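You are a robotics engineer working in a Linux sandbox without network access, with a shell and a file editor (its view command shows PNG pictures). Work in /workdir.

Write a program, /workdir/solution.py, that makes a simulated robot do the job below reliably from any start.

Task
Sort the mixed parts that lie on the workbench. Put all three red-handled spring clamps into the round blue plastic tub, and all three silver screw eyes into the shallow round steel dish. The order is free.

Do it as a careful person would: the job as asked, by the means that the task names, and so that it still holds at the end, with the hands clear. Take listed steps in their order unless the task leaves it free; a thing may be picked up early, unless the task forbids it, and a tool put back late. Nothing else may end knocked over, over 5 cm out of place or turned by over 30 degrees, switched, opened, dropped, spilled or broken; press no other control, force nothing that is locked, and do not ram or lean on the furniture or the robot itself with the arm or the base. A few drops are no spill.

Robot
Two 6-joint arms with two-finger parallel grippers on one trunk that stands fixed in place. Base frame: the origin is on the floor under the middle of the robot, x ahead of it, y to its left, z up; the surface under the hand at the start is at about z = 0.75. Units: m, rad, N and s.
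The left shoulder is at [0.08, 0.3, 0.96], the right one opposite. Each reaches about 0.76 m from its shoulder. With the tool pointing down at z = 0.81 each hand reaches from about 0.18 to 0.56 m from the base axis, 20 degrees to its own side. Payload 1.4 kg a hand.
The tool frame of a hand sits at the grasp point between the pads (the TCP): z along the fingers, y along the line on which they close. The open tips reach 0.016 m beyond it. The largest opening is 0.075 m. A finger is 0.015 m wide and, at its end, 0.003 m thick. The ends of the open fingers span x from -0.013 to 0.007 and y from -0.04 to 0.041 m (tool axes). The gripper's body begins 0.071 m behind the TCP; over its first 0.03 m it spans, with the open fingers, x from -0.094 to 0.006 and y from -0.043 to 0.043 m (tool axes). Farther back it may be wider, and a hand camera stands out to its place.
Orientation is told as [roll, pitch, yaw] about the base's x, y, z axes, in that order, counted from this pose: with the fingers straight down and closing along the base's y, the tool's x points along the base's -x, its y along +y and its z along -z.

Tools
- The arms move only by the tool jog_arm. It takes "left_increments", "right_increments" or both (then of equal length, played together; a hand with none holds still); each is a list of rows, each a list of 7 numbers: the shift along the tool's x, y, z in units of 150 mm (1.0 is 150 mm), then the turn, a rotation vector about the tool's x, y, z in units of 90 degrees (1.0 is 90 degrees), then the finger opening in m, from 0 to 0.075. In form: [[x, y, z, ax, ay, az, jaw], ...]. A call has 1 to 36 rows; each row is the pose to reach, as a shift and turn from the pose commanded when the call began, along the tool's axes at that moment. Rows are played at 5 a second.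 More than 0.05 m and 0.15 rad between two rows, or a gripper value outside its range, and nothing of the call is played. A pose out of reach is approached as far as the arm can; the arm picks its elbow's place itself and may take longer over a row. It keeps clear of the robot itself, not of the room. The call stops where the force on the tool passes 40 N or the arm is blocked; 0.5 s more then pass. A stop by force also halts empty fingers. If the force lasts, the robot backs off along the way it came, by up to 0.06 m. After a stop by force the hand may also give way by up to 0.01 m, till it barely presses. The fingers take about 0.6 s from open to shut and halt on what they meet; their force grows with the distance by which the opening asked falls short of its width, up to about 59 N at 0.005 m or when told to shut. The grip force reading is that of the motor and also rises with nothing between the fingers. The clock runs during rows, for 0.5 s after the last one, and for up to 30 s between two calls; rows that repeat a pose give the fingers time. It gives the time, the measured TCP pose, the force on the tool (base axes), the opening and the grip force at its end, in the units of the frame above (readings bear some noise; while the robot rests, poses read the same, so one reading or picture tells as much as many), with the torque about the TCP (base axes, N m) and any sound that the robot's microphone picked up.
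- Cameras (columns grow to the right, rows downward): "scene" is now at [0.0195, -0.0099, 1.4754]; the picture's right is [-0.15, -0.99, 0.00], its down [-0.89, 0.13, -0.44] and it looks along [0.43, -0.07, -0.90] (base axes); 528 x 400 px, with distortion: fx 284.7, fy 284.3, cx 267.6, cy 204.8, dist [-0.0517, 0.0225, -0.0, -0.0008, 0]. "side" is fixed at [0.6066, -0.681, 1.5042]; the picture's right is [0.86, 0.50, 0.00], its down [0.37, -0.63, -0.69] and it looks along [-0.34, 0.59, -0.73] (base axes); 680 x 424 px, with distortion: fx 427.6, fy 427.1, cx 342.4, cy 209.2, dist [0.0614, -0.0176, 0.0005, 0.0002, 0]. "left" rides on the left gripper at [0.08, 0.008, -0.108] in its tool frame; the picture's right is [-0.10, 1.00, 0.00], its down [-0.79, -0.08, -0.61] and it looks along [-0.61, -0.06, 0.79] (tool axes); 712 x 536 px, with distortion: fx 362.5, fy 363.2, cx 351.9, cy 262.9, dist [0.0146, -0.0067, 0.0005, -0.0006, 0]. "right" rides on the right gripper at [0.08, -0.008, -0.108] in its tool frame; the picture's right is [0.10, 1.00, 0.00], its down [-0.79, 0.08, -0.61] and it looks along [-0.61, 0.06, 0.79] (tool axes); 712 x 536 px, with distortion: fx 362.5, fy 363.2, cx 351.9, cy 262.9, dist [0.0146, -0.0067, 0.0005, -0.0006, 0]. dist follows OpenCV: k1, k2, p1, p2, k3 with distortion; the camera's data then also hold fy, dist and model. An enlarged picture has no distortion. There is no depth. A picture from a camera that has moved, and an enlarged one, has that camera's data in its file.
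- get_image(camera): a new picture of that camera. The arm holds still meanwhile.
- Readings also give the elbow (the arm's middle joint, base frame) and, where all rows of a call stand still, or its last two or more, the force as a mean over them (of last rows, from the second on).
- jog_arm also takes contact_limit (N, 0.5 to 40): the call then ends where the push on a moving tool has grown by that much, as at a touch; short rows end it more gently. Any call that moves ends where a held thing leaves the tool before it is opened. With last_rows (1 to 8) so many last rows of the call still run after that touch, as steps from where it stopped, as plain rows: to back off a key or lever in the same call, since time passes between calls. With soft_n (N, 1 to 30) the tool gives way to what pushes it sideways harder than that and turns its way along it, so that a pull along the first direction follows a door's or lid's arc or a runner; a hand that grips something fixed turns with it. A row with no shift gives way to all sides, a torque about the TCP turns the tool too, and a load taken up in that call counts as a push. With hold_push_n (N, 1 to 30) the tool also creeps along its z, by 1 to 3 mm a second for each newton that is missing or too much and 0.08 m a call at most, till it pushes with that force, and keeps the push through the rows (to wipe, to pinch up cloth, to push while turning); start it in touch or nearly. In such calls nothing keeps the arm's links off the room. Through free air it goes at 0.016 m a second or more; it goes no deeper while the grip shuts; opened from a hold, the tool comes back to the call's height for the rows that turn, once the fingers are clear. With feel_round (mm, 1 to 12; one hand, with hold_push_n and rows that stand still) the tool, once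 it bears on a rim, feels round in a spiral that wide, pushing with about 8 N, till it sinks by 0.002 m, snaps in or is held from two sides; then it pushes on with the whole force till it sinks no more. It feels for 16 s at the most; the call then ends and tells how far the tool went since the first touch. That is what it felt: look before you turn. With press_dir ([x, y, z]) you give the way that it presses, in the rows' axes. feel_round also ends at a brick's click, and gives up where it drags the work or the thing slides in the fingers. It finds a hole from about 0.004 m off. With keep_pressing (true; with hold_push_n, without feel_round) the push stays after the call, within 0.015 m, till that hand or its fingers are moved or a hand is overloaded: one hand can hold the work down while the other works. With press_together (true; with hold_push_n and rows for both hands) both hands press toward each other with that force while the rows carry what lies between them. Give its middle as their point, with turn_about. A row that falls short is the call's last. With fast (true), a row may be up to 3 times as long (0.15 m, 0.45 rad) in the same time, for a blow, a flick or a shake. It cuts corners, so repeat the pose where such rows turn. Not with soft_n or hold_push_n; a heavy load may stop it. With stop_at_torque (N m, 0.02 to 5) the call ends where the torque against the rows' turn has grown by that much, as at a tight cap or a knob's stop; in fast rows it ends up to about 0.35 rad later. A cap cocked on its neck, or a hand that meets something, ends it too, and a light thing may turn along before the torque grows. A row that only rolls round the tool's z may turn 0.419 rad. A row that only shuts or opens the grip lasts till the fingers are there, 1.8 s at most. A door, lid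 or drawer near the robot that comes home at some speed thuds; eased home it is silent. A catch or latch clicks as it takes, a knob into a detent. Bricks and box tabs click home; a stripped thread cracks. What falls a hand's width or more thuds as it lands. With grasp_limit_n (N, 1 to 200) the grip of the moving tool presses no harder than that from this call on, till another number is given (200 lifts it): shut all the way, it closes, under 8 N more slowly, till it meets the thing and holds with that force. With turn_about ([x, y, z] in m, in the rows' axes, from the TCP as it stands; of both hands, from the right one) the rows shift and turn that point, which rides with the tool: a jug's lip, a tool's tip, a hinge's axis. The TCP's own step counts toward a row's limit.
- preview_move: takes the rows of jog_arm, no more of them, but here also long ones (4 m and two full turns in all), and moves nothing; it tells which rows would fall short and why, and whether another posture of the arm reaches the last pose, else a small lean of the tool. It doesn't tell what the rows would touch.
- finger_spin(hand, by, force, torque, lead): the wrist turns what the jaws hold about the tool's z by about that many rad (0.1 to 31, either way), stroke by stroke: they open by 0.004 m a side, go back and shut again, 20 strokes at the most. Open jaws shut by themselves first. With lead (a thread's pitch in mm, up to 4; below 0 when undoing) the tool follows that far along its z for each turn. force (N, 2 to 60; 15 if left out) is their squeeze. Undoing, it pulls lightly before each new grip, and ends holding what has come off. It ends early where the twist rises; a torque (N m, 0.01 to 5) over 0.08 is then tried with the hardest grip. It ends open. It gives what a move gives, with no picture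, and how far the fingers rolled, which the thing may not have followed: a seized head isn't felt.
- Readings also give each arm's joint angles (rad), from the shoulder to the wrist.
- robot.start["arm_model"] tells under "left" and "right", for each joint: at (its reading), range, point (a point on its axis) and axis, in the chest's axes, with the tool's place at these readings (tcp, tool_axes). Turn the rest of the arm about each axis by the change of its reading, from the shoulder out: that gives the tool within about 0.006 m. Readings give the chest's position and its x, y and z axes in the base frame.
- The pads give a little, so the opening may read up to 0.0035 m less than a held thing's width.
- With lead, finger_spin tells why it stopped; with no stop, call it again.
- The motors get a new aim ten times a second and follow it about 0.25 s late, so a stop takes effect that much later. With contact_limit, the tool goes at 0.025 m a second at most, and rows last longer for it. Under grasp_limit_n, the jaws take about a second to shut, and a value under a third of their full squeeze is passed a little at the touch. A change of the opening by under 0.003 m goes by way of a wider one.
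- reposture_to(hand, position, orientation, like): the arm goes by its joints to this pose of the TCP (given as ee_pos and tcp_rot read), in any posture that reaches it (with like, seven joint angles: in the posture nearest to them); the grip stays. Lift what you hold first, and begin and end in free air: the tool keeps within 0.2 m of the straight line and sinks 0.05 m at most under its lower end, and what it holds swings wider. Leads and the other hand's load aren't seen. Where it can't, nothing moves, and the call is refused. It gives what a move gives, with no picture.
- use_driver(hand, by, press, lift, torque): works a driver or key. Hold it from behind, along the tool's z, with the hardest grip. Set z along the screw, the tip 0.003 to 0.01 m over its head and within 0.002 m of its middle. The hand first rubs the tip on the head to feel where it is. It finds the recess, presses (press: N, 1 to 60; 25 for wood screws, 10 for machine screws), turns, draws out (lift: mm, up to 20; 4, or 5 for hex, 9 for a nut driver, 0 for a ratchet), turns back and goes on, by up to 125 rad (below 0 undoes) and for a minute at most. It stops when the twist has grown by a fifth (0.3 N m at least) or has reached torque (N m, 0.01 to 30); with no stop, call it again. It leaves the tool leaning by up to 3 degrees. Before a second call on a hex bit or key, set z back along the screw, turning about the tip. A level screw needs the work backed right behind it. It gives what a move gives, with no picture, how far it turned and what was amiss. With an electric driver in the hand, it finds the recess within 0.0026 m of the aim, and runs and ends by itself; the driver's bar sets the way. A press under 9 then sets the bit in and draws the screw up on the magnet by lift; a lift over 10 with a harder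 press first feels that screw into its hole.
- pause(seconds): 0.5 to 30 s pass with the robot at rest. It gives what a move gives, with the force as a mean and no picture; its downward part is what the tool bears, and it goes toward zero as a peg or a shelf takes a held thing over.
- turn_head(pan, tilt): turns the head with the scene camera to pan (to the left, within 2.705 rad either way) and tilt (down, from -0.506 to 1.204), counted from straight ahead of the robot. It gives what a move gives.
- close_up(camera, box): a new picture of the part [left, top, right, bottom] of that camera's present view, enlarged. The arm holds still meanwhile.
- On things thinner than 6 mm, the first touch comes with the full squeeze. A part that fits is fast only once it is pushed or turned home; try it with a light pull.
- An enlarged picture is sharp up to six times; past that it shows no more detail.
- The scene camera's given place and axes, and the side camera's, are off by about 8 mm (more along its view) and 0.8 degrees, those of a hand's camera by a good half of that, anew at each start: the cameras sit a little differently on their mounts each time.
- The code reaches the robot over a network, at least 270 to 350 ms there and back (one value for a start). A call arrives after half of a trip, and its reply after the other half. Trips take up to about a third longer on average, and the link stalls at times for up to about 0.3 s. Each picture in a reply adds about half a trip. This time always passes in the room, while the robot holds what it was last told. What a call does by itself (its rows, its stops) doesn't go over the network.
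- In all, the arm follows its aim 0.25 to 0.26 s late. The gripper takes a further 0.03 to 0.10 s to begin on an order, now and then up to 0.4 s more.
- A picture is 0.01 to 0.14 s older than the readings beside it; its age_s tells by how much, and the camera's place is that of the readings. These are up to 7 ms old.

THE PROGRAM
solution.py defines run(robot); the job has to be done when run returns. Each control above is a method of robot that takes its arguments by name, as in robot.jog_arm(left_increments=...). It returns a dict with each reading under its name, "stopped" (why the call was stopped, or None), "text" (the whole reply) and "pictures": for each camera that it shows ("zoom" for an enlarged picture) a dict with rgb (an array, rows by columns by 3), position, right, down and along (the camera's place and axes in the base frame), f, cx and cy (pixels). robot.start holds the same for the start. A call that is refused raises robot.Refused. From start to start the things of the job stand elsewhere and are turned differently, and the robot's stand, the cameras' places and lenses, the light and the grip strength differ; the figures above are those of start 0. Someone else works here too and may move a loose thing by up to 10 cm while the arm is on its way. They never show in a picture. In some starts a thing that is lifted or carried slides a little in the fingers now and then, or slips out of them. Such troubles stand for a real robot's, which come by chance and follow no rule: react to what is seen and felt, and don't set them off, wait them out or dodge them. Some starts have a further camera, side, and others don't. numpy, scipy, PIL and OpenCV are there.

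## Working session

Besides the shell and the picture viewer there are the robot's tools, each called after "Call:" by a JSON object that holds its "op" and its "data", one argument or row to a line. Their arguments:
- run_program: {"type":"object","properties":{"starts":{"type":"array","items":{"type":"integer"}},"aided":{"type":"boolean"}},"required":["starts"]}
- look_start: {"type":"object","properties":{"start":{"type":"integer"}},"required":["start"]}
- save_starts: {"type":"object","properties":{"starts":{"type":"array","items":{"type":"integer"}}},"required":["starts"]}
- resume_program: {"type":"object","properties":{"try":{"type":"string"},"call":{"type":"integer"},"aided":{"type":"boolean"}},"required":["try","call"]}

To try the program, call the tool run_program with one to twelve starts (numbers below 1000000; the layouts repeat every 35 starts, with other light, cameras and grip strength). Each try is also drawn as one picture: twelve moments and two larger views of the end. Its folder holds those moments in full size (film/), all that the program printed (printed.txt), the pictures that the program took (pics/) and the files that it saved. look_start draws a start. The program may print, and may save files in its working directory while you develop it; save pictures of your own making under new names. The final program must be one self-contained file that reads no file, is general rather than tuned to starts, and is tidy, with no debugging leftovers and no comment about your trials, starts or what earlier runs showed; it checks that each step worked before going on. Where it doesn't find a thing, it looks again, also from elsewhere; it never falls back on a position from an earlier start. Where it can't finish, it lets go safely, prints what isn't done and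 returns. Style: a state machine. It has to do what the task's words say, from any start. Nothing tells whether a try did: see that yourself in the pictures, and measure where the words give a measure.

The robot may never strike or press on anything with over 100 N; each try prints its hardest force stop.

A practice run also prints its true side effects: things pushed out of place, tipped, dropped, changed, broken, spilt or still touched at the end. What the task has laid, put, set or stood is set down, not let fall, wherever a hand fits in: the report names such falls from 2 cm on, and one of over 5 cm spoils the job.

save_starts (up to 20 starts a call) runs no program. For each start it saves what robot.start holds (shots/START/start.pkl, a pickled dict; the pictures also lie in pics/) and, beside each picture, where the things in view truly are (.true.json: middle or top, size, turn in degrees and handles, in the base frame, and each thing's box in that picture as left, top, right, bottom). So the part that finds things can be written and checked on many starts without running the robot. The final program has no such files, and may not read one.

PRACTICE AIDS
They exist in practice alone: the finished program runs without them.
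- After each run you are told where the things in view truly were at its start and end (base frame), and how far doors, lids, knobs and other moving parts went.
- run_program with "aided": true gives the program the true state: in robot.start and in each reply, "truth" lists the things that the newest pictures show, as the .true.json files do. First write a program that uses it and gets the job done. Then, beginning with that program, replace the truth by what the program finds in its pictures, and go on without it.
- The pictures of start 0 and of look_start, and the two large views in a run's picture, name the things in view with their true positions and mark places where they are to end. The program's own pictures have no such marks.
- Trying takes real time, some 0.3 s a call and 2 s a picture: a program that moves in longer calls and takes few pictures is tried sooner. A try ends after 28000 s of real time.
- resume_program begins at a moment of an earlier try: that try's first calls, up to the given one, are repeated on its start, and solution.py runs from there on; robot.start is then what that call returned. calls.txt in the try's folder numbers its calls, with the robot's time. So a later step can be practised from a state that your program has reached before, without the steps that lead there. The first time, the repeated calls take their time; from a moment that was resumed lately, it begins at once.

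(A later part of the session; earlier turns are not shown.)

```bash
cd /workdir; cat src/10_head.py src/20_vision.py
```

```text
"""Sorts the spring clamps into the round blue tub and the screw eyes into the steel dish.

The head camera maps the bench. The hand cameras, calibrated on the fingertips, guide the last
centimetres of each grasp and each set-down. A state machine checks every step and surveys the
bench again whenever something is not as expected. Units: m, rad, N; base frame unless noted.
"""
import enum
import functools
import itertools
from dataclasses import dataclass, replace

import cv2
import numpy as np
from scipy import ndimage
from scipy.optimize import least_squares, minimize
from scipy.spatial import cKDTree
from scipy.spatial.transform import Rotation

BENCH_Z = 0.75
FOAM_Z = BENCH_Z + 0.04
TRAVEL_Z = BENCH_Z + 0.125
WORK_AREA = ((0.18, 0.74), (-0.70, 0.60))
PARTS_OF_A_KIND = 3


def polyline(corners, step=0.002):
    """Evenly spaced points along a line through the corners."""
    corners = np.asarray(corners, float)
    run = np.r_[0, np.cumsum(np.linalg.norm(np.diff(corners, axis=0), axis=1))]
    at = np.linspace(0, run[-1], max(2, round(run[-1] / step) + 1))
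    return np.column_stack([np.interp(at, run, column) for column in corners.T])


def heading(angle):
    return np.stack([np.cos(angle), np.sin(angle)], axis=-1)


def wrap(angle):
    return (angle + np.pi) % (2 * np.pi) - np.pi


def distance(a, b):
    return np.linalg.norm(a - b, axis=-1)


def turned(points, angle):
    c, s = np.cos(angle), np.sin(angle)
    return points @ np.array([[c, s], [-s, c]])


def at_height(xy, z):
    xy = np.asarray(xy, float)
    return np.concatenate([xy, np.broadcast_to(z, xy.shape[:-1])[..., None]], axis=-1)


def rotation(vector):
    return Rotation.from_rotvec(vector).as_matrix()


def rotation_vector(matrix):
    return Rotation.from_matrix(matrix).as_rotvec()


# ----------------------------------------------------------------------------------------------
# The things of the job
# ----------------------------------------------------------------------------------------------

@dataclass(frozen=True)
class Vessel:
    name: str
    radius: float           # outside, at the rim
    rim_z: float
    mouth_radius: float     # inside, at the rim
    floor_radius: float
    floor_z: float

    def outline(self, xy):
        ring = heading(np.linspace(0, 2 * np.pi, 48))
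        return np.vstack([at_height(xy + self.radius * ring, self.rim_z),
                          at_height(xy + (self.floor_radius + 0.005) * ring, BENCH_Z)])


TUB = Vessel("tub", 0.0565, BENCH_Z + 0.085, 0.051, 0.041, BENCH_Z + 0.003)
DISH = Vessel("dish", 0.075, BENCH_Z + 0.042, 0.071, 0.056, BENCH_Z + 0.013)


@dataclass(frozen=True, eq=False)
class Shape:
    """A part at rest, in its own frame: x along it, z up from what it lies on."""
    strokes: list           # runs of points (x, y, z) on its coloured or shiny surface
    gaps: np.ndarray        # points (x, y) close by where the bench shows
    height: float
    grip_x: float           # where the fingers take it


def clamp_shape():
    """Flat on its side: an A with red handles and tips, the pivot at the origin."""
    strokes = []
    for side in (1, -1):
        handle = polyline([(-0.0232, 0.0128 * side), (-0.0053, 0.0083 * side)])
        strokes.append(np.vstack([at_height(handle, z) for z in (0.004, 0.0075, 0.011)]))
    tips = polyline([(0.014, 0.003), (0.021, 0.0015), (0.021, -0.0015), (0.014, -0.003)])
    strokes.append(np.vstack([at_height(tips, z) for z in (0.007, 0.0105)]))
    gaps = [(-0.024, 0), (0.003, 0), (0.006, 0), (0.034, 0), (-0.036, 0.015), (-0.036, -0.015),
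            (0.008, 0.016), (0.008, -0.016), (-0.012, 0.024), (-0.012, -0.024)]
    return Shape(strokes, np.array(gaps), 0.012, -0.003)


def upright_clamp_shape():
    """Resting on one of its two levers, with the other one above it."""
    def band(start, end):
        line = polyline([start, end])
        return np.vstack([np.insert(line, 1, y, axis=1) for y in (-0.004, 0, 0.004)])

    strokes = [band((-0.018, 0.026), (-0.002, 0.0175)), band((0.015, 0.008), (0.021, 0.004))]
    gaps = [(0.036, 0), (0.006, 0.017), (0.006, -0.017), (0.02, 0.014), (0.02, -0.014)]
    return Shape(strokes, np.array(gaps), 0.029, 0.0)


def eye_shape():
    """A drop-shaped ring with the threaded shank along +x."""
    ring = np.array([-0.0245, 0]) + 0.0123 * heading(np.radians(np.linspace(60, 300, 25)))
    neck = (0.0015, 0)
    lines = [[neck, *ring[:5]], ring[4:21], [*ring[20:], neck], [neck, (0.02, 0)],
             [(0.02, 0), (0.037, 0)]]
    gaps = [(-0.026, 0), (-0.022, 0), (-0.046, 0), (-0.025, 0.021), (-0.025, -0.021),
            (0.047, 0)] + [(x, y) for x in (0.01, 0.02, 0.03) for y in (0.008, -0.008)]
    return Shape([at_height(polyline(line), 0.004) for line in lines], np.array(gaps), 0.008, 0.012)


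@dataclass(frozen=True, eq=False)
class Kind:
    name: str
    vessel: Vessel
    shapes: tuple           # the usual way of lying comes first
    scores: tuple           # of a match that is worth a closer look, and of a sure one
    openings: tuple         # of the fingers as they come down on it
    snug_opening: float     # just clear of it
    usual_width: float      # between the shut fingers
    held_widths: tuple      # the least and the most that a good grip reads
    lanes: tuple            # sideways places in the vessel for the first, second and third


CLAMP = Kind("spring clamp", TUB, (clamp_shape(), upright_clamp_shape()), (0.3, 0.5),
             (0.05, 0.04, 0.033), 0.027, 0.017, (0.008, 0.024), (0, 0, 0))
EYE = Kind("screw eye", DISH, (eye_shape(),), (0.5, 0.8),
           (0.036, 0.026, 0.018), 0.014, 0.005, (0.0025, 0.009), (0.018, -0.018, 0))
KINDS = (CLAMP, EYE)


@dataclass(frozen=True, eq=False)
class Part:
    kind: Kind
    shape: Shape
    xy: np.ndarray
    yaw: float
    z: float                # height of what it lies on
    score: float = 1.0

    @property
    def grip(self):
        return self.xy + self.shape.grip_x * heading(self.yaw)

    @property
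    def points(self):
        return self.place(np.vstack(self.shape.strokes))

    def place(self, points):
        """Points of its shape in the base frame."""
        return at_height(self.xy + turned(points[:, :2], self.yaw), self.z + points[:, 2])


# ----------------------------------------------------------------------------------------------
# Finding things in pictures
# ----------------------------------------------------------------------------------------------

def grid(area, step):
    """Cell centres of a level area ((x from, to), (y from, to)); rows run along x."""
    return np.stack(np.meshgrid(*(np.arange(*span, step) for span in area), indexing="ij"), -1)


def around(xy, reach):
    return tuple((value - reach, value + reach) for value in xy)


def disc(radius):
    size = 2 * round(radius) + 1
    return cv2.getStructuringElement(cv2.MORPH_ELLIPSE, (size, size))


class Camera:
    """The geometry of one picture."""

    def __init__(self, picture):
        self.origin = np.array(picture["position"], float)
        self.axes = np.column_stack([picture[name] for name in ("right", "down", "along")])
        self.focal = np.array([picture["f"], picture.get("fy", picture["f"])])
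        self.centre = np.array([picture["cx"], picture["cy"]])
        self.dist = np.array(picture.get("dist", np.zeros(5)), float)
        self.size = np.array(picture["rgb"].shape[1::-1])

    def pixels(self, points):
        local = (np.asarray(points) - self.origin) @ self.axes
        xy = np.clip(local[..., :2] / np.maximum(local[..., 2:], 1e-3), -1.6, 1.6)
        if self.dist.any():
            k1, k2, p1, p2 = self.dist[:4]
            r2 = (xy ** 2).sum(-1, keepdims=True)
            xy = (xy * (1 + k1 * r2 + k2 * r2 ** 2) + 2 * xy.prod(-1, keepdims=True) * [p1, p2]
                  + (r2 + 2 * xy ** 2) * [p2, p1])
        return xy * self.focal + self.centre

    def followed(self, points, z):
        """Where (x, y) the lines of sight through these points cross the height z."""
        sights = points - self.origin
        return self.origin[:2] + sights[..., :2] * (z - self.origin[2]) / sights[..., 2:]

    def rays(self, pixels):
        """Directions, in the camera's own axes, in which these pixels look."""
        xy = (np.asarray(pixels, float) - self.centre) / self.focal
        xy = cv2.undistortPoints(xy.reshape(-1, 1, 2), np.eye(3), self.dist).reshape(-1, 2)
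        return at_height(xy, 1.0)


class View(Camera):
    """A picture with colour measures relative to the bench's wood."""

    def __init__(self, picture):
        super().__init__(picture)
        rgb = cv2.GaussianBlur(picture["rgb"].astype(np.float32), (0, 0), 0.7)
        red, green, blue = cv2.split(rgb)
        self.light = red
        self.saturation = (red - blue) / (red + 6)
        wood = (self.saturation > 0.45) & (red > 45) & (green > 0.45 * red) & (green < 0.9 * red)
        level, hue = 140.0, 0.9
        if wood.sum() > 500:
            level = float(np.median(red[wood]))
            hue = float(np.percentile((red - green)[wood] / np.maximum(green - blue, 1)[wood], 65))
        # Warmth is high on wood and foam, in shade or sheen, and about zero on anything grey.
        self.warmth = (red - blue) / np.sqrt((red + 6) * level)
        # Redness is zero on wood and on grey, high on the handles and negative on the foam.
        self.redness = (red - green - hue * (green - blue)) / (red + 0.15 * level)
        self.hidden = np.array(picture.get("blank", np.zeros(red.shape)), np.uint8)

    def sample(self, layer, points):
        """The layer's values where these points appear; NaN where they are out of sight."""
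        uv = self.pixels(points).astype(np.float32)
        flat = uv if uv.ndim == 3 else uv.reshape(1, -1, 2)
        values = cv2.remap(layer, flat, None, cv2.INTER_LINEAR, borderValue=np.nan)
        values[cv2.remap(self.hidden, flat, None, cv2.INTER_NEAREST) > 0] = np.nan
        return values.reshape(uv.shape[:-1])

    def hide(self, points, margin=0):
        """Marks the outline of a convex body as not to be looked at."""
        hull = cv2.convexHull(self.pixels(points).round().astype(np.int32))
        cv2.fillConvexPoly(self.hidden, hull, 1)
        if margin:
            cv2.polylines(self.hidden, [hull], True, 1, 2 * margin)


def joined_picture(tiles):
    """Joins pictures taken from one place into one that looks straight down on the bench."""
    step = 0.001
    cells = at_height(grid(WORK_AREA, step), BENCH_Z)
    total, weights = 0, 0
    for tile in tiles:
        camera = Camera(tile)
        uv = camera.pixels(cells).astype(np.float32)
        weight = np.clip(np.minimum(uv, camera.size - 1 - uv).min(-1, keepdims=True) - 1, 0, 30)
        total = total + weight * cv2.remap(tile["rgb"], uv, None, cv2.INTER_CUBIC)
        weights = weights + weight
    cy, cx, _ = (camera.origin - cells[0, 0]) / step
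    return {"rgb": total / np.maximum(weights, 1e-6), "blank": weights[..., 0] == 0,
            "position": camera.origin, "right": (0, 1, 0), "down": (1, 0, 0), "along": (0, 0, -1),
            "f": (camera.origin[2] - BENCH_Z) / step, "cx": cx, "cy": cy}


def part_evidence(view, kind, cells, step):
    """A top view that is near 1 on thin red things (clamps) or thin grey things (eyes)."""
    layer = view.sample(view.redness if kind is CLAMP else view.warmth, cells)
    unseen = np.isnan(layer)
    layer[unseen] = 0
    if kind is CLAMP:
        ground = cv2.morphologyEx(cv2.GaussianBlur(layer, (0, 0), 0.002 / step), cv2.MORPH_OPEN,
                                  disc(0.016 / step))
        evidence = (layer - np.maximum(ground, -0.03) - 0.08) / 0.22
    else:
        ground = cv2.morphologyEx(layer, cv2.MORPH_CLOSE, disc(0.007 / step))
        evidence = ((ground - layer) / np.maximum(ground, 0.3) - 0.1) / 0.55
    evidence = np.clip(evidence, 0, 1.2)
    evidence[unseen] = 0
    return evidence


def find_parts(view, kind, area, z=BENCH_Z):
    """The parts of one kind that lie in the area at height z, best match first."""
    step = 0.001
    plane = z + kind.shapes[0].height / 2
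    corner = np.array([area[0][0], area[1][0]])
    evidence = part_evidence(view, kind, at_height(grid(area, step), plane), step)
    coarse, fine = (cv2.GaussianBlur(evidence, (0, 0), sigma) for sigma in (1.8, 0.8))

    def scores(layer, part, shifts):
        def read(points):
            """Mean evidence for points of the part, followed along the sight to the plane."""
            xy = view.followed(part.place(points), plane) - corner
            cells = np.float32(xy[:, ::-1] / step) + np.float32(shifts[:, None, ::-1] / step)
            return cv2.remap(layer, cells, None, cv2.INTER_LINEAR).mean(1)

        strokes = np.array([read(stroke) for stroke in part.shape.strokes])
        gaps = read(at_height(part.shape.gaps, plane - z))
        return 0.6 * strokes.mean(0) + 0.4 * strokes.min(0) - gaps

    def best_match(shape, seed):
        shifts = grid(around((0, 0), 0.0301), 0.003).reshape(-1, 2)
        yaws = np.radians(np.arange(0, 360, 8))
        table = np.array([scores(coarse, Part(kind, shape, seed, yaw, z), shifts) for yaw in yaws])
        row, column = np.unravel_index(table.argmax(), table.shape)
        start = np.r_[seed + shifts[column], yaws[row]]
        simplex = start + np.vstack([np.zeros(3), np.diag([0.002, 0.002, 0.07])])
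        fit = minimize(lambda p: -scores(fine, Part(kind, shape, p[:2], p[2], z), np.zeros((1, 2)))[0],
                       start, method="Nelder-Mead",
                       options={"initial_simplex": simplex, "xatol": 1e-3, "fatol": 2e-3})
        return Part(kind, shape, fit.x[:2], wrap(fit.x[2]), z, -fit.fun)

    mass = cv2.GaussianBlur(np.where(evidence > 0.35, evidence, 0), (0, 0), 0.01 / step)
    peaks = np.argwhere((mass == ndimage.maximum_filter(mass, 15)) & (mass > 0.045))
    matches = []
    for cell in sorted(peaks, key=lambda cell: -mass[tuple(cell)])[:14]:
        seed = corner + cell * step
        usual, *others = kind.shapes
        match = best_match(usual, seed)
        if match.score < 0.6:
            match = max([match] + [best_match(shape, seed) for shape in others],
                        key=lambda part: part.score - 0.1 * (part.shape is not usual))
        matches.append(match)
    return distinct([part for part in matches if part.score > kind.scores[0]])


def distinct(parts):
    """Keeps the best of any matches that claim the same piece."""
    kept = []
    for part in sorted(parts, key=lambda part: -part.score):
        shared = [np.mean(distance(part.points[:, None, :2], other.points[:, :2]).min(1) < 0.004)
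                  for other in kept]
        if max(shared, default=0) < 0.3:
            kept.append(part)
    return kept


def rim_edge(view, vessel, centre, search):
    """Points on the outer edge of a rim that is expected about this centre (x, y, z)."""
    step = 0.0004
    radii = vessel.radius + np.arange(-search - 0.005, search + 0.005, step)
    spokes = heading(np.linspace(0, 2 * np.pi, 120, endpoint=False))
    points = centre + at_height(spokes[:, None] * radii[:, None], 0)
    profiles = view.sample(view.saturation if vessel is TUB else view.warmth, points)
    slopes = ndimage.gaussian_filter1d(profiles, 0.0006 / step, axis=1, order=1) / step
    edge = []
    for spoke, profile, slope in zip(points, profiles, slopes):
        if np.isnan(slope).any():
            continue
        first, last = 5, len(radii) - 5
        if vessel is TUB:
            # The lip is bluer than anything beside it; its edge is the first rise outside it.
            first = ndimage.uniform_filter1d(profile, 7)[:last].argmin()
            last = first + round(0.007 / step)
        index = first + slope[first:last].argmax()
        if slope[index] > 35:
            edge.append(spoke[index])
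    return np.reshape(edge, (-1, 3))


def fit_rim(view, vessel, xy):
    """The centre (x, y, z) of the vessel's rim near xy, or None if it isn't there."""
    def misfit(centre):
        return distance(view.followed(edge, centre[2]), centre[:2]) - vessel.radius

    centre = np.r_[xy, vessel.rim_z]
    for search in (0.010, 0.004):
        edge = rim_edge(view, vessel, centre, search)
        if len(edge) < 40:
            return None
        centre = least_squares(
            lambda c: np.r_[misfit(c) / 0.001, (c[2] - vessel.rim_z) / 0.005],
            centre, loss="cauchy", x_scale=0.001).x
    on_rim = (np.abs(misfit(centre)) < 0.002).sum() >= max(40, 0.6 * len(edge))
    right_size = abs(centre[2] - vessel.rim_z) < 0.012 + 0.06 * (view.origin[2] - vessel.rim_z)
    return centre if on_rim and right_size else None


def lip_blueness(view, vessel, centre):
    """How much bluer a rim is than the wall inside it."""
    spokes = heading(np.linspace(0, 2 * np.pi, 60))
    lip, wall = (view.sample(view.saturation, centre + at_height(spokes * radius, 0))
                 for radius in (vessel.radius - 0.0025, vessel.radius - 0.014))
    seen = ~np.isnan(lip + wall)
    return np.median((wall - lip)[seen]) if seen.any() else 0.0


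def find_vessel(view, vessel, area):
    """Looks for a grey disc of the vessel's size, with a blue lip if it is the tub."""
    step = 0.002
    margin = vessel.radius + 0.02
    cells = grid([(low - margin, high + margin) for low, high in area], step)
    points = at_height(cells, vessel.rim_z)
    grey = np.nan_to_num(np.clip((0.3 - view.sample(view.warmth, points)) / 0.12, -1, 1))
    radius = np.linalg.norm(grid(around((0, 0), margin), step) + step / 2, axis=-1)
    inside = (radius < vessel.radius - 0.003) & (radius > vessel.radius * 0.6)
    outside = (radius > vessel.radius + 0.003) & (radius < vessel.radius + 0.016)
    kernel = (inside / inside.sum() - outside / outside.sum()).astype(np.float32)
    match = cv2.filter2D(grey, -1, kernel, borderType=cv2.BORDER_CONSTANT)
    peaks = np.argwhere((match == ndimage.maximum_filter(match, 21)) & (match > 0.5))
    for cell in sorted(peaks, key=lambda cell: -match[tuple(cell)])[:4]:
        centre = fit_rim(view, vessel, cells[tuple(cell)])
        if centre is not None and (lip_blueness(view, vessel, centre) > 0.06) == (vessel is TUB):
            return centre
    return None
```

```bash
cd /workdir; cat src/30_mount.py src/40_arm.py
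```

```text
def find_fingertip(view, expected, side):
    """The pixel at the point of the dark wedge near the expected pixel, or None."""
    inside = [(0, 4), (1, 8), (2, 13), (4, 20)]
    outside = [(-3, -4), (0, -4), (3, -4), (10, 3), (13, 8), (17, 14), (-9, 4), (-11, 10), (-13, 18)]
    reach = 34
    u, v = expected.round().astype(int)

    def probes(offsets):
        return np.array([view.light[v + dv - reach:v + dv + reach,
                                    u + side * du - reach:u + side * du + reach]
                         for du, dv in offsets]) + 5

    dark, bright = probes(inside).max(0), probes(outside).min(0)
    row, column = np.unravel_index((bright / dark).argmax(), dark.shape)
    if bright[row, column] < 1.6 * dark[row, column]:
        return None
    level = (bright[row, column] + dark[row, column]) / 2 - 5
    u, v, zoom = u + column - reach, v + row - reach, 4
    patch = cv2.resize(view.light[v - 8:v + 12, u - 12:u + 12], None, fx=zoom, fy=zoom,
                       interpolation=cv2.INTER_CUBIC)
    labels, _ = ndimage.label(patch < level)
    rows, columns = np.nonzero((labels == labels[12 * zoom, 12 * zoom]) & (labels > 0))
    if len(rows) == 0 or rows.min() == 0:
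        return None
    point = np.array([columns[rows < rows.min() + 2.5 * zoom].mean(), rows.min() - 0.5])
    return (point + 0.5) / zoom - 0.5 + (u - 12, v - 8)


class CameraMount:
    """Where a hand camera really sits, learnt from where it sees the fingertips."""

    def __init__(self, view, pose):
        axes = tool_axes(pose)
        self.origin, self.axes = (view.origin - pose[:3]) @ axes, axes.T @ view.axes
        self.shift, self.turn = np.zeros(3), np.eye(3)
        self.sightings = []

    def hand_pose(self, view):
        """The hand's pose as it was read when the picture was taken."""
        axes = view.axes @ self.axes.T
        return pose_of(view.origin - axes @ (self.origin + [0, 0, TIP_BEYOND_TCP]), axes)

    def learn(self, view, pose, opening):
        for side in (-1, 1):
            tip = np.array([[0.006, side * (opening / 2 + 0.0012), 0]])
            pixel = find_fingertip(view, view.pixels(carried(tip, pose))[0], side)
            if pixel is not None:
                self.sightings.append((tip[0] - self.origin, view.rays(pixel)[0, :2]))
        if not self.sightings:
            return
        tips, seen = map(np.array, zip(*self.sightings))

        def misfit(p):
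            local = (tips - p[:3]) @ rotation(p[3:]) @ self.axes
            return np.r_[(local[:, :2] / local[:, 2:] - seen).ravel() / 0.002, p / 0.008]

        fit = least_squares(misfit, np.zeros(6), loss="soft_l1", x_scale=0.001)
        self.shift, self.turn = fit.x[:3], rotation(fit.x[3:])

    def correct(self, view, pose):
        axes = tool_axes(pose)
        view.origin = view.origin + axes @ self.shift
        view.axes = axes @ self.turn @ axes.T @ view.axes


# ----------------------------------------------------------------------------------------------
# The arms. A pose is (x, y, z, yaw, tilt, lean) of the point between the fingertips: tilt swings
# the tips forward along the hand's heading, and lean swings them sideways.
# ----------------------------------------------------------------------------------------------

TOOL_DOWN = np.diag([-1.0, 1.0, -1.0])
TIP_BEYOND_TCP = 0.016
FULLY_OPEN = 0.075


def tool_axes(poses):
    angles = np.asarray(poses)[..., [3, 5, 4]] * [1, 1, -1]
    return Rotation.from_euler("ZXY", angles).as_matrix() @ TOOL_DOWN


def pose_of(tcp, axes):
    yaw, lean, pitch = Rotation.from_matrix(axes @ TOOL_DOWN).as_euler("ZXY")
    return np.r_[tcp + TIP_BEYOND_TCP * axes[:, 2], yaw, -pitch, lean]


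def tcp_of(pose):
    return pose[:3] - TIP_BEYOND_TCP * tool_axes(pose)[:, 2]


def raised(poses, height):
    return poses + np.array([0, 0, height, 0, 0, 0])


def with_z(poses, z):
    return poses * (1, 1, 0, 1, 1, 1) + (0, 0, z, 0, 0, 0)


def drawn_back(poses, z):
    """The poses moved back along the fingers until the tips are at height z."""
    along = tool_axes(poses)[..., 2]
    shift = along * (z - poses[..., 2:3]) / along[..., 2:]
    return poses + np.concatenate([shift, 0 * shift], axis=-1)


def path(waypoints, step, turn=0.12):
    """Poses after the first waypoint, no farther apart than the step and the turn."""
    poses = []
    for start, end in zip(waypoints, waypoints[1:]):
        change = end - start
        count = max(np.linalg.norm(change[:3]) / step, np.abs(change[3:]).sum() / turn, 1)
        poses.extend(np.linspace(start, end, int(np.ceil(count)) + 1)[1:])
    return np.array(poses)


def box(xs, ys, zs):
    return np.array(list(itertools.product(xs, ys, zs)))


def hand_bodies(opening):
    """Convex pieces of the gripper and its camera, in tool axes from the fingertips."""
    sections = [(0, -0.003, 0.003), (-0.024, -0.022, 0.009), (-0.059, -0.050, 0.024),
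                (-0.068, -0.090, 0.024), (-0.079, -0.090, 0.024)]
    bodies = []
    for side in (1, -1):
        levels = [box((0.006, rear), side * (opening / 2 + np.array([0, thickness])), [z])
                  for z, rear, thickness in sections]
        bodies += [np.vstack(pair) for pair in zip(levels, levels[1:])]
    return bodies + [box((0.008, -0.094), (-0.034, 0.034), (-0.07, -0.084)),
                     box((0.008, -0.094), (-0.044, 0.044), (-0.084, -0.12)),
                     box((-0.01, -0.078), (-0.034, 0.034), (-0.12, -0.19)),
                     box((0.068, 0.104), (-0.022, 0.022), (-0.118, -0.15))]


@functools.cache
def hand_cloud(opening):
    """Points all over the hand, in tool axes from the fingertips."""
    points = np.vstack([polyline(pair, 0.009) for body in hand_bodies(opening)
                        for pair in itertools.combinations(body, 2)])
    corners = np.vstack(hand_bodies(opening))
    cells = np.round(points / np.where(points[:, 2:] > -0.03, 0.005, 0.018))
    return np.unique(np.vstack([corners, points[np.unique(cells, axis=0, return_index=True)[1]]]),
                     axis=0)


def carried(cloud, poses):
    """Points given in tool axes from the fingertips, in the base frame for each pose."""
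    return poses[..., None, :3] + cloud @ np.swapaxes(tool_axes(poses), -1, -2)


class Kinematics:
    def __init__(self, start, hand):
        model = start["arm_model"][hand]
        real = np.linalg.norm(model["axis"], axis=1) > 0.5
        chest, origin = np.array(start["chest axes"]), np.array(start["chest position"])
        self.rest = np.array(model["at"])[real]
        self.limits = np.array(model["range"])[real] + [0.06, -0.06]
        self.limits[-1] += [0.15, -0.15]
        self.points = np.array(model["point"])[real] @ chest + origin
        self.axes = np.array(model["axis"])[real] @ chest
        self.tool = (np.array(model["tool_axes"]) @ chest).T
        self.tip = np.array(model["tcp"]) @ chest + origin + TIP_BEYOND_TCP * self.tool[:, 2]
        self.base = self.points[0, :2]

    def bearing(self, xy):
        """The direction in which the arm points to reach xy."""
        offset = xy - self.base
        return np.arctan2(offset[..., 1], offset[..., 0])

    def forward(self, angles):
        turn, shift = np.tile(np.eye(3), (len(angles), 1, 1)), 0
        pivots, axes = [], []
        for point, axis, change in zip(self.points, self.axes, (angles - self.rest).T):
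            pivots.append(turn @ point + shift)
            axes.append(turn @ axis)
            turn = turn @ rotation(change[:, None] * axis)
            shift = pivots[-1] - turn @ point
        return turn @ self.tip + shift, turn @ self.tool, np.stack(pivots, 1), np.stack(axes, 1)

    def reaches(self, poses):
        """Which of the poses the arm can take with some joint travel to spare."""
        angles = np.tile(self.rest, (len(poses), 1))
        angles[:, 0] = self.bearing(poses[:, :2])
        angles[:, -1] = angles[:, 0] - poses[:, 3]
        wanted = tool_axes(poses)
        for _ in range(20):
            angles = np.clip(angles, *self.limits.T)
            tip, tool, pivots, axes = self.forward(angles)
            error = np.c_[poses[:, :3] - tip, 0.2 * rotation_vector(wanted @ tool.swapaxes(1, 2))]
            slopes = np.concatenate([np.cross(axes, tip[:, None] - pivots), 0.2 * axes], axis=2)
            change = np.linalg.solve(slopes @ slopes.swapaxes(1, 2) + 1e-4 * np.eye(6),
                                     slopes @ error[..., None])[..., 0]
            angles = angles + change / np.maximum(1, np.abs(change).max(1, keepdims=True) / 0.4)
        return np.linalg.norm(error, axis=1) < 0.001


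class Arm:
    """One arm with its gripper and camera. `pose` is measured and `aim` is commanded."""

    def __init__(self, robot, hand):
        self.robot, self.hand = robot, hand
        side = 1 if hand == "left" else -1
        self.home = np.array([0.32, 0.30 * side, 0.94, 0, 0.1, 0])
        self.parking = np.array([0.13, 0.55 * side, 0.98, 1.3 * side, 0, 0])
        self.parked = False
        self.kinematics = Kinematics(robot.start, hand)
        self.height_error = 0.0     # by how much the readings lie above the bench's frame
        self.opening = FULLY_OPEN
        self.read(robot.start)
        self.aim = self.pose
        view = View(robot.start["pictures"][hand])
        self.mount = CameraMount(view, self.pose)
        self.mount.learn(view, self.pose, self.width)

    def read(self, reply):
        axes = Rotation.from_euler("xyz", reply[f"{self.hand}_tcp_rot"]).as_matrix() @ TOOL_DOWN
        self.pose = raised(pose_of(np.array(reply[f"{self.hand}_ee_pos"]), axes), -self.height_error)
        self.width = reply[f"{self.hand}_gripper_width"]

    def rows(self, poses):
        axes, tcp = tool_axes(self.aim), tcp_of(self.aim)
        rows = [[*(tcp_of(pose) - tcp) @ axes / 0.15,
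                 *rotation_vector(axes.T @ tool_axes(pose)) / (np.pi / 2), self.opening]
                for pose in poses]
        return {f"{self.hand}_increments": np.array(rows).tolist()}

    def correct_height(self, error):
        """Takes in that something of known height was met this much higher than expected."""
        self.height_error += error
        self.pose, self.aim = raised(self.pose, -error), raised(self.aim, -error)

    def can_follow(self, *waypoints):
        rows = self.rows(path([self.aim, *waypoints], 0.06, 0.5))
        return f"{self.hand} hand would fall short" not in self.robot.preview_move(**rows)

    def play(self, poses, **options):
        """Plays the poses; False if the robot stopped on the way."""
        for first in range(0, len(poses), 24):
            piece = poses[first:first + 24]
            reply = self.robot.jog_arm(**self.rows(piece), **options)
            self.read(reply)
            if reply["stopped"]:
                line = np.linspace([self.aim, *piece[:-1]], piece, 10).reshape(-1, 6)
                self.aim = line[distance(line[:, :3], self.pose[:3]).argmin()]
                return False
            self.aim = piece[-1]
        return True

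    def move(self, *waypoints):
        return self.play(path([self.aim, *waypoints], 0.03))

    def feel_to(self, goal, force):
        """Goes slowly to the goal; False if something solid is in the way."""
        aim = self.aim + goal - self.pose
        for attempt in range(4):
            before = self.pose
            if self.play(path([self.aim, aim], 0.005), contact_limit=force):
                return True
            # The joints' friction can feel like a touch; a real one also stops the next push.
            if attempt and distance(before[:3], self.pose[:3]) < 0.002:
                break
        return False

    def settle(self, goal):
        """Works off what friction and weight leave between the hand and the goal."""
        for _ in range(4):
            error = goal - self.pose
            large = np.abs(error) > (0.0015, 0.0015, 0.005, 0.03, 0.04, 0.04)
            if not large.any():
                break
            large[:2] = True
            if not self.move(self.aim + error * large):
                break

    def set_fingers(self, opening):
        self.opening = opening
        self.play([self.aim] * 2)

    @property
    def holds(self):
        return self.opening == 0 and self.width > 0.002

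    def rise(self):
        if self.aim[2] < TRAVEL_Z - 0.005:
            self.move(with_z(self.aim, TRAVEL_Z))

    def park(self):
        """Takes the arm out of the head camera's view."""
        if not self.parked:
            self.rise()
            self.move(self.home)
            self.swing_to(self.parking)
            self.parked = True

    def unpark(self):
        if self.parked:
            self.swing_to(self.home)
            self.parked = False

    def swing_to(self, pose):
        """Goes by the joints, which is only for free air."""
        angles = Rotation.from_matrix(tool_axes(pose) @ TOOL_DOWN).as_euler("xyz")
        self.read(self.robot.reposture_to(hand=self.hand, orientation=angles.tolist(),
                                          position=tcp_of(raised(pose, self.height_error)).tolist()))
        self.aim = pose

    def look(self):
        """A picture from the hand's camera, with the hand itself marked as hidden."""
        view = View(self.robot.get_image(camera=self.hand)["pictures"][self.hand])
        view.origin[2] -= self.height_error
        self.pose = self.mount.hand_pose(view)
        if self.width > 0.03:
            self.mount.learn(view, self.pose, self.width)
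        self.mount.correct(view, self.pose)
        for body in hand_bodies(self.width)[:-1]:
            view.hide(carried(body, self.pose), 2)
        return view
```

```bash
cd /workdir; cat src/50_scene.py src/60_plan.py
```

```text
# ----------------------------------------------------------------------------------------------
# What is known of the bench, and where the hand has room
# ----------------------------------------------------------------------------------------------

MAP_STEP = 0.003
POST_SIDE_Y = -0.3      # fixtures to the right of this may be tall; trays and foam are low


def signed_distances(mask):
    if not mask.any():
        return np.ones(mask.shape)
    return (ndimage.distance_transform_edt(~mask) - ndimage.distance_transform_edt(mask)) * MAP_STEP


def gap_to_block(side, above):
    """Distance to a block from a point that lies this far beside it and above it."""
    return np.where((side > 0) & (above > 0), np.hypot(side, above), np.maximum(side, above))


class Scene:
    """The vessels, the loose parts and the fixtures, mapped from the head camera's top view."""

    def __init__(self, view, vessels):
        self.vessels = dict(vessels)
        self.corner = np.array([span[0] for span in WORK_AREA])
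        self.find_vessels(view, WORK_AREA)
        self.map_fixtures(view)
        self.parts = self.find_loose_parts(view, WORK_AREA)

    def find_vessels(self, view, area):
        for vessel in (TUB, DISH):
            centre = find_vessel(view, vessel, area)
            if centre is not None:
                self.vessels[vessel] = view.followed(centre, vessel.rim_z)

    def map_fixtures(self, view):
        cells = grid(WORK_AREA, MAP_STEP)
        unmarked = view.hidden.copy()
        for vessel, xy in self.vessels.items():
            view.hide(vessel.outline(xy), 8)
        warmth = view.sample(view.warmth, at_height(cells, BENCH_Z))
        redness = view.sample(cv2.GaussianBlur(view.redness, (0, 0), 2), at_height(cells, FOAM_Z))
        view.hidden = unmarked

        wood = ndimage.binary_opening(warmth > 0.35, disc(3))
        front_rows = ndimage.grey_opening(np.where(wood.any(0), wood.argmax(0), len(wood)), 71)
        behind_front_edge = np.arange(len(wood))[:, None] >= front_rows
        grey = ndimage.binary_opening((warmth < 0.27) & behind_front_edge, disc(3))
        blobs, _ = ndimage.label(grey)
        fixtures = np.isin(blobs, blobs[cells[..., 0] > WORK_AREA[0][1] - 0.05]) & grey
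        tall = fixtures & (cells[..., 1] < POST_SIDE_Y)
        for rows in range(1, round(0.035 / MAP_STEP) + 1):
            tall &= np.roll(fixtures, rows, axis=0)

        foam = np.zeros(grey.shape, np.uint8)
        yellow = ndimage.binary_opening((redness < -0.11) & behind_front_edge, disc(3))
        blobs, count = ndimage.label(yellow & ~fixtures)
        for label in range(1, count + 1):
            if (blobs == label).sum() * MAP_STEP ** 2 > 0.001:
                foam[blobs == label] = 1
        if foam.any():
            cv2.fillConvexPoly(foam, cv2.convexHull(cv2.findNonZero(foam)), 1)

        self.to_foam = signed_distances(foam > 0)
        self.to_fixtures = signed_distances(fixtures)
        self.to_tall = signed_distances(tall)
        self.to_edge = signed_distances(~behind_front_edge)

    def lookup(self, layer, xy):
        cell = np.round((xy - self.corner) / MAP_STEP).astype(int)
        return layer[np.clip(cell[..., 0], 0, layer.shape[0] - 1),
                     np.clip(cell[..., 1], 0, layer.shape[1] - 1)]

    def find_loose_parts(self, view, area):
        """All parts in the area that aren't in their own vessel, each on what it lies on."""
        def at_level(part, z):
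            return replace(part, xy=view.followed(at_height(part.xy, part.z), z), z=z)

        parts = []
        for kind in KINDS:
            if kind.vessel in self.vessels:
                view.hide(kind.vessel.outline(self.vessels[kind.vessel]), 3)
            for part in find_parts(view, kind, area):
                in_dish, on_foam = at_level(part, DISH.floor_z), at_level(part, FOAM_Z)
                if DISH in self.vessels and distance(in_dish.xy, self.vessels[DISH]) < 0.06:
                    parts.append(in_dish)
                elif self.lookup(self.to_foam, on_foam.xy) < -0.005:
                    parts.append(on_foam)
                elif min(self.lookup(self.to_fixtures, part.xy),
                         self.lookup(self.to_edge, part.xy)) > -0.003:
                    parts.append(part)
        return parts

    def shift(self, offset):
        """Moves the whole map, to bring it in line with what a hand's camera sees."""
        self.corner = self.corner + offset
        self.vessels = {vessel: xy + offset for vessel, xy in self.vessels.items()}
        self.parts = [replace(part, xy=part.xy + offset) for part in self.parts]

    def vessel_at(self, xy):
        return next((vessel for vessel, centre in self.vessels.items()
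                     if distance(xy, centre) < vessel.floor_radius + 0.004), None)

    def room(self, poses, cloud, floor_z=BENCH_Z, inside=None):
        """For each pose, the least gap between the cloud's points and anything but parts."""
        points = carried(cloud, poses)
        xy, z = points[..., :2], points[..., 2]
        from_tips = np.linalg.norm(cloud, axis=1)
        gaps = [np.where(from_tips > 0.07, z - floor_z, 1),
                gap_to_block(xy[..., 0] - 0.155, z - 0.865),    # the robot's own body
                self.lookup(self.to_tall, xy) - 0.01]
        if floor_z < FOAM_Z:
            gaps.append(gap_to_block(self.lookup(np.minimum(self.to_foam, self.to_fixtures), xy),
                                     z - FOAM_Z))
        for vessel, centre in self.vessels.items():
            radius = distance(xy, centre)
            side = radius - vessel.radius
            if vessel is inside:
                wall = np.interp(z, (vessel.floor_z, vessel.rim_z),
                                 (vessel.floor_radius, vessel.mouth_radius))
                side = np.where(side > 0.025, side, wall - radius)
            gaps.append(gap_to_block(side, z - vessel.rim_z))
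        # The hand's true direction is a few degrees off, which counts more away from the tips.
        return (np.min(gaps, axis=0) - 0.04 * from_tips).min(-1)

    def wrist_room(self, arm, poses):
        """The gap between tall fixtures and the wrist's motor, which juts out from the arm."""
        wrist = carried(np.array([[-0.044, 0, -0.18]]), poses)[..., 0, :2]
        motor = wrist + 0.08 * heading(arm.kinematics.bearing(wrist))
        return self.lookup(self.to_tall, motor) - 0.05

    def room_by_parts(self, poses, cloud):
        """For each pose, the least gap between the cloud's low points and any loose part."""
        if not self.parts:
            return np.ones(len(poses))
        tree = cKDTree(np.vstack([part.points for part in self.parts]))
        gaps, _ = tree.query(carried(cloud[cloud[:, 2] > -0.04], poses), distance_upper_bound=0.03)
        return np.minimum(gaps.min(-1), 0.03) - 0.003


# ----------------------------------------------------------------------------------------------
# Choosing how to take a part and how to set it down
# ----------------------------------------------------------------------------------------------

HOVER = 0.03
SIGHT_LINE = polyline([(0, 0, -0.004), (0.08, 0, -0.124 - HOVER)], 0.01)
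TILTS = (-0.3, -0.1, 0.1, 0.22, 0.34, 0.46, 0.58, 0.7)


def shortage(gap, wanted):
    return (np.maximum(wanted - gap, 0) / wanted) ** 2


def cheapest(arm, costs, *pose_sets):
    """The index of the cheapest option whose poses the arm reaches with a little to spare."""
    order = np.argsort(costs)[:np.isfinite(costs).sum()]
    for first in range(0, len(order), 150):
        batch = order[first:first + 150]
        for poses in pose_sets:
            stretched = poses[batch]
            stretched[:, :2] += 0.018 * heading(arm.kinematics.bearing(stretched[:, :2]))
            batch = batch[arm.kinematics.reaches(stretched)] if len(batch) else batch
        if len(batch):
            return batch[0]
    return None


@dataclass(frozen=True, eq=False)
class Grasp:
    arm: Arm
    part: Part
    stance: np.ndarray      # twist against the part's axis, tilt and lean; or rows of these
    opening: float
    cost: float = 0.0

    @property
    def pose(self):
        """The hand's pose with the lower fingertip on the surface."""
        twist, tilt, lean = self.stance.T
        bearing = self.arm.kinematics.bearing(self.part.grip)
        yaw = bearing + wrap(self.part.yaw + twist - bearing)
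        z = self.part.z + self.opening / 2 * np.abs(np.sin(lean))
        return np.stack(np.broadcast_arrays(*self.part.grip, z, yaw, tilt, lean), axis=-1)

    @property
    def look(self):
        return drawn_back(self.pose, self.part.z + TRAVEL_Z - BENCH_Z)

    @property
    def load(self):
        """The part's points in tool axes once the fingers have centred and squared it."""
        square = replace(self, stance=np.array([np.pi * round(self.stance[0] / np.pi),
                                                self.stance[1], 0])).pose
        return (self.part.points[::3] - square[:3]) @ tool_axes(square)


def plan_grasp(scene, arm, part, whim=0.0, near=None):
    """The best way for the arm to take the part, or None.

    A whim above zero makes another way likely; near favours ways close to that pose."""
    twists = np.add.outer((0, np.pi), (0, 0.25, -0.25, 0.5, -0.5)).ravel()
    stances = box(twists, TILTS, (0, 0.15, -0.15, 0.3, -0.3, 0.45, -0.45))
    twist, tilt, lean = stances.T
    inside = scene.vessel_at(part.xy)
    plain = (5 * np.sin(twist) ** 2 + 1.2 * np.abs(tilt - 0.12) + 1.5 * np.abs(lean) + 5 * lean ** 2
             + whim * np.random.default_rng(round(100 * whim)).random(len(stances)))
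    options, costs = [], []
    for opening in part.kind.openings:
        options.append(Grasp(arm, part, stances, opening))
        poses, cloud = options[-1].pose, hand_cloud(opening)
        room = np.minimum(scene.room(poses, cloud, part.z, inside), scene.wrist_room(arm, poses))
        cost = (plain + 3 * shortage(room, 0.02)
                + 1.5 * shortage(scene.room_by_parts(poses, cloud), 0.012)
                + 0.8 * (scene.room(poses, SIGHT_LINE, part.z, inside) < 0)
                + 0.15 * np.abs(poses[:, 3] - arm.kinematics.bearing(part.xy)))
        if near is not None:
            cost += 0.6 * np.abs(poses[:, 3:] - near[3:]).sum(1)
        costs.append(np.where(room > -0.004, cost, np.inf))
    costs = np.concatenate(costs)
    best = cheapest(arm, costs, np.vstack([option.pose for option in options]),
                    np.vstack([option.look for option in options]))
    if best is None:
        return None
    option, stance = divmod(best, len(stances))
    return Grasp(arm, part, stances[stance], part.kind.openings[option], costs[best])


@dataclass(frozen=True, eq=False)
class Release:
    vessel: Vessel          # None for the bench
    pose: np.ndarray
    cost: float

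    @property
    def floor_z(self):
        return self.vessel.floor_z if self.vessel else BENCH_Z

    @property
    def look(self):
        return with_z(self.pose, TRAVEL_Z)


def plan_release(scene, grasp, vessel, spots, spot_costs, heights):
    """The best pose for setting the held part down at one of the spots, or None."""
    arm = grasp.arm
    floor_z = vessel.floor_z if vessel else BENCH_Z
    options = np.array(list(itertools.product(range(len(spots)), heights, (0, 0.6, -0.6), TILTS[2:])))
    spot, (height, turn, tilt) = options[:, 0].astype(int), options[:, 1:].T
    poses = np.column_stack([spots[spot], floor_z + height,
                             arm.kinematics.bearing(spots[spot]) + turn, tilt, 0 * tilt])
    cloud = np.vstack([hand_cloud(grasp.part.kind.usual_width), grasp.load])
    room = np.minimum(scene.room(poses, cloud, floor_z, vessel), scene.wrist_room(arm, poses))
    costs = (spot_costs[spot] + 80 * height + np.abs(turn) + 0.5 * np.abs(tilt - grasp.stance[1])
             + 2 * shortage(room, 0.006) + 0.5 * shortage(room, 0.015)
             + 3 * shortage(scene.room_by_parts(poses, cloud), 0.02))
    costs[room < 0] = np.inf
    best = cheapest(arm, costs, poses, with_z(poses, TRAVEL_Z))
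    return None if best is None else Release(vessel, poses[best], costs[best])


def plan_into_vessel(scene, grasp, lane):
    vessel = grasp.part.kind.vessel
    centre = scene.vessels[vessel]
    bearing = grasp.arm.kinematics.bearing(centre)
    if vessel is TUB:
        # The gripper's body is wider than the tub, so the tips stop short of the floor.
        offsets = grid(((-0.012, 0.022), (0, 1e-3)), 0.002).reshape(-1, 2)
        heights = (0.008, 0.011, 0.014, 0.017, 0.02, 0.025, 0.032, 0.04)
    else:
        offsets = grid(((-0.018, 0.019), (-0.018, 0.019)), 0.006).reshape(-1, 2)
        heights = (0, 0.015)
    return plan_release(scene, grasp, vessel, centre + turned(offsets, bearing),
                        15 * np.abs(offsets[:, 1] - lane), heights)


def plan_onto_bench(scene, grasp):
    """A free place on the bench, as far as possible within reach of both arms."""
    spots = grid(((0.3, 0.52), (-0.42, 0.43)), 0.035).reshape(-1, 2)
    spots = spots[scene.lookup(scene.to_edge, spots) > 0.05]
    crowding = shortage(scene.room(np.pad(at_height(spots, BENCH_Z), ((0, 0), (0, 3))),
                                   np.zeros((1, 3))), 0.07)
    return plan_release(scene, grasp, None, spots,
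                        8 * distance(spots, np.array([0.36, 0])) + 4 * crowding, (0,))


def plan_lookout(scene, arm, xy):
    """A pose from which the arm's camera has a free view of the bench at xy, or None."""
    turn, tilt = box(np.linspace(-1.6, 1.6, 9), (-0.2, 0, 0.2, 0.4, 0.6), [0]).T[:2]
    aimed = np.column_stack([np.tile([*xy, BENCH_Z], (len(turn), 1)),
                             arm.kinematics.bearing(xy) + turn, tilt, 0 * tilt])
    poses = drawn_back(aimed, TRAVEL_Z + 0.03)
    sight = polyline([(0, 0, -0.004), (0.08, 0, -0.28)], 0.01)
    room = np.minimum(scene.room(poses, hand_cloud(FULLY_OPEN)), scene.wrist_room(arm, poses))
    costs = 0.2 * np.abs(turn) + np.abs(tilt) + shortage(scene.room(aimed, sight), 0.02)
    best = cheapest(arm, np.where(room > 0.025, costs, np.inf), poses)
    return None if best is None else poses[best]
```

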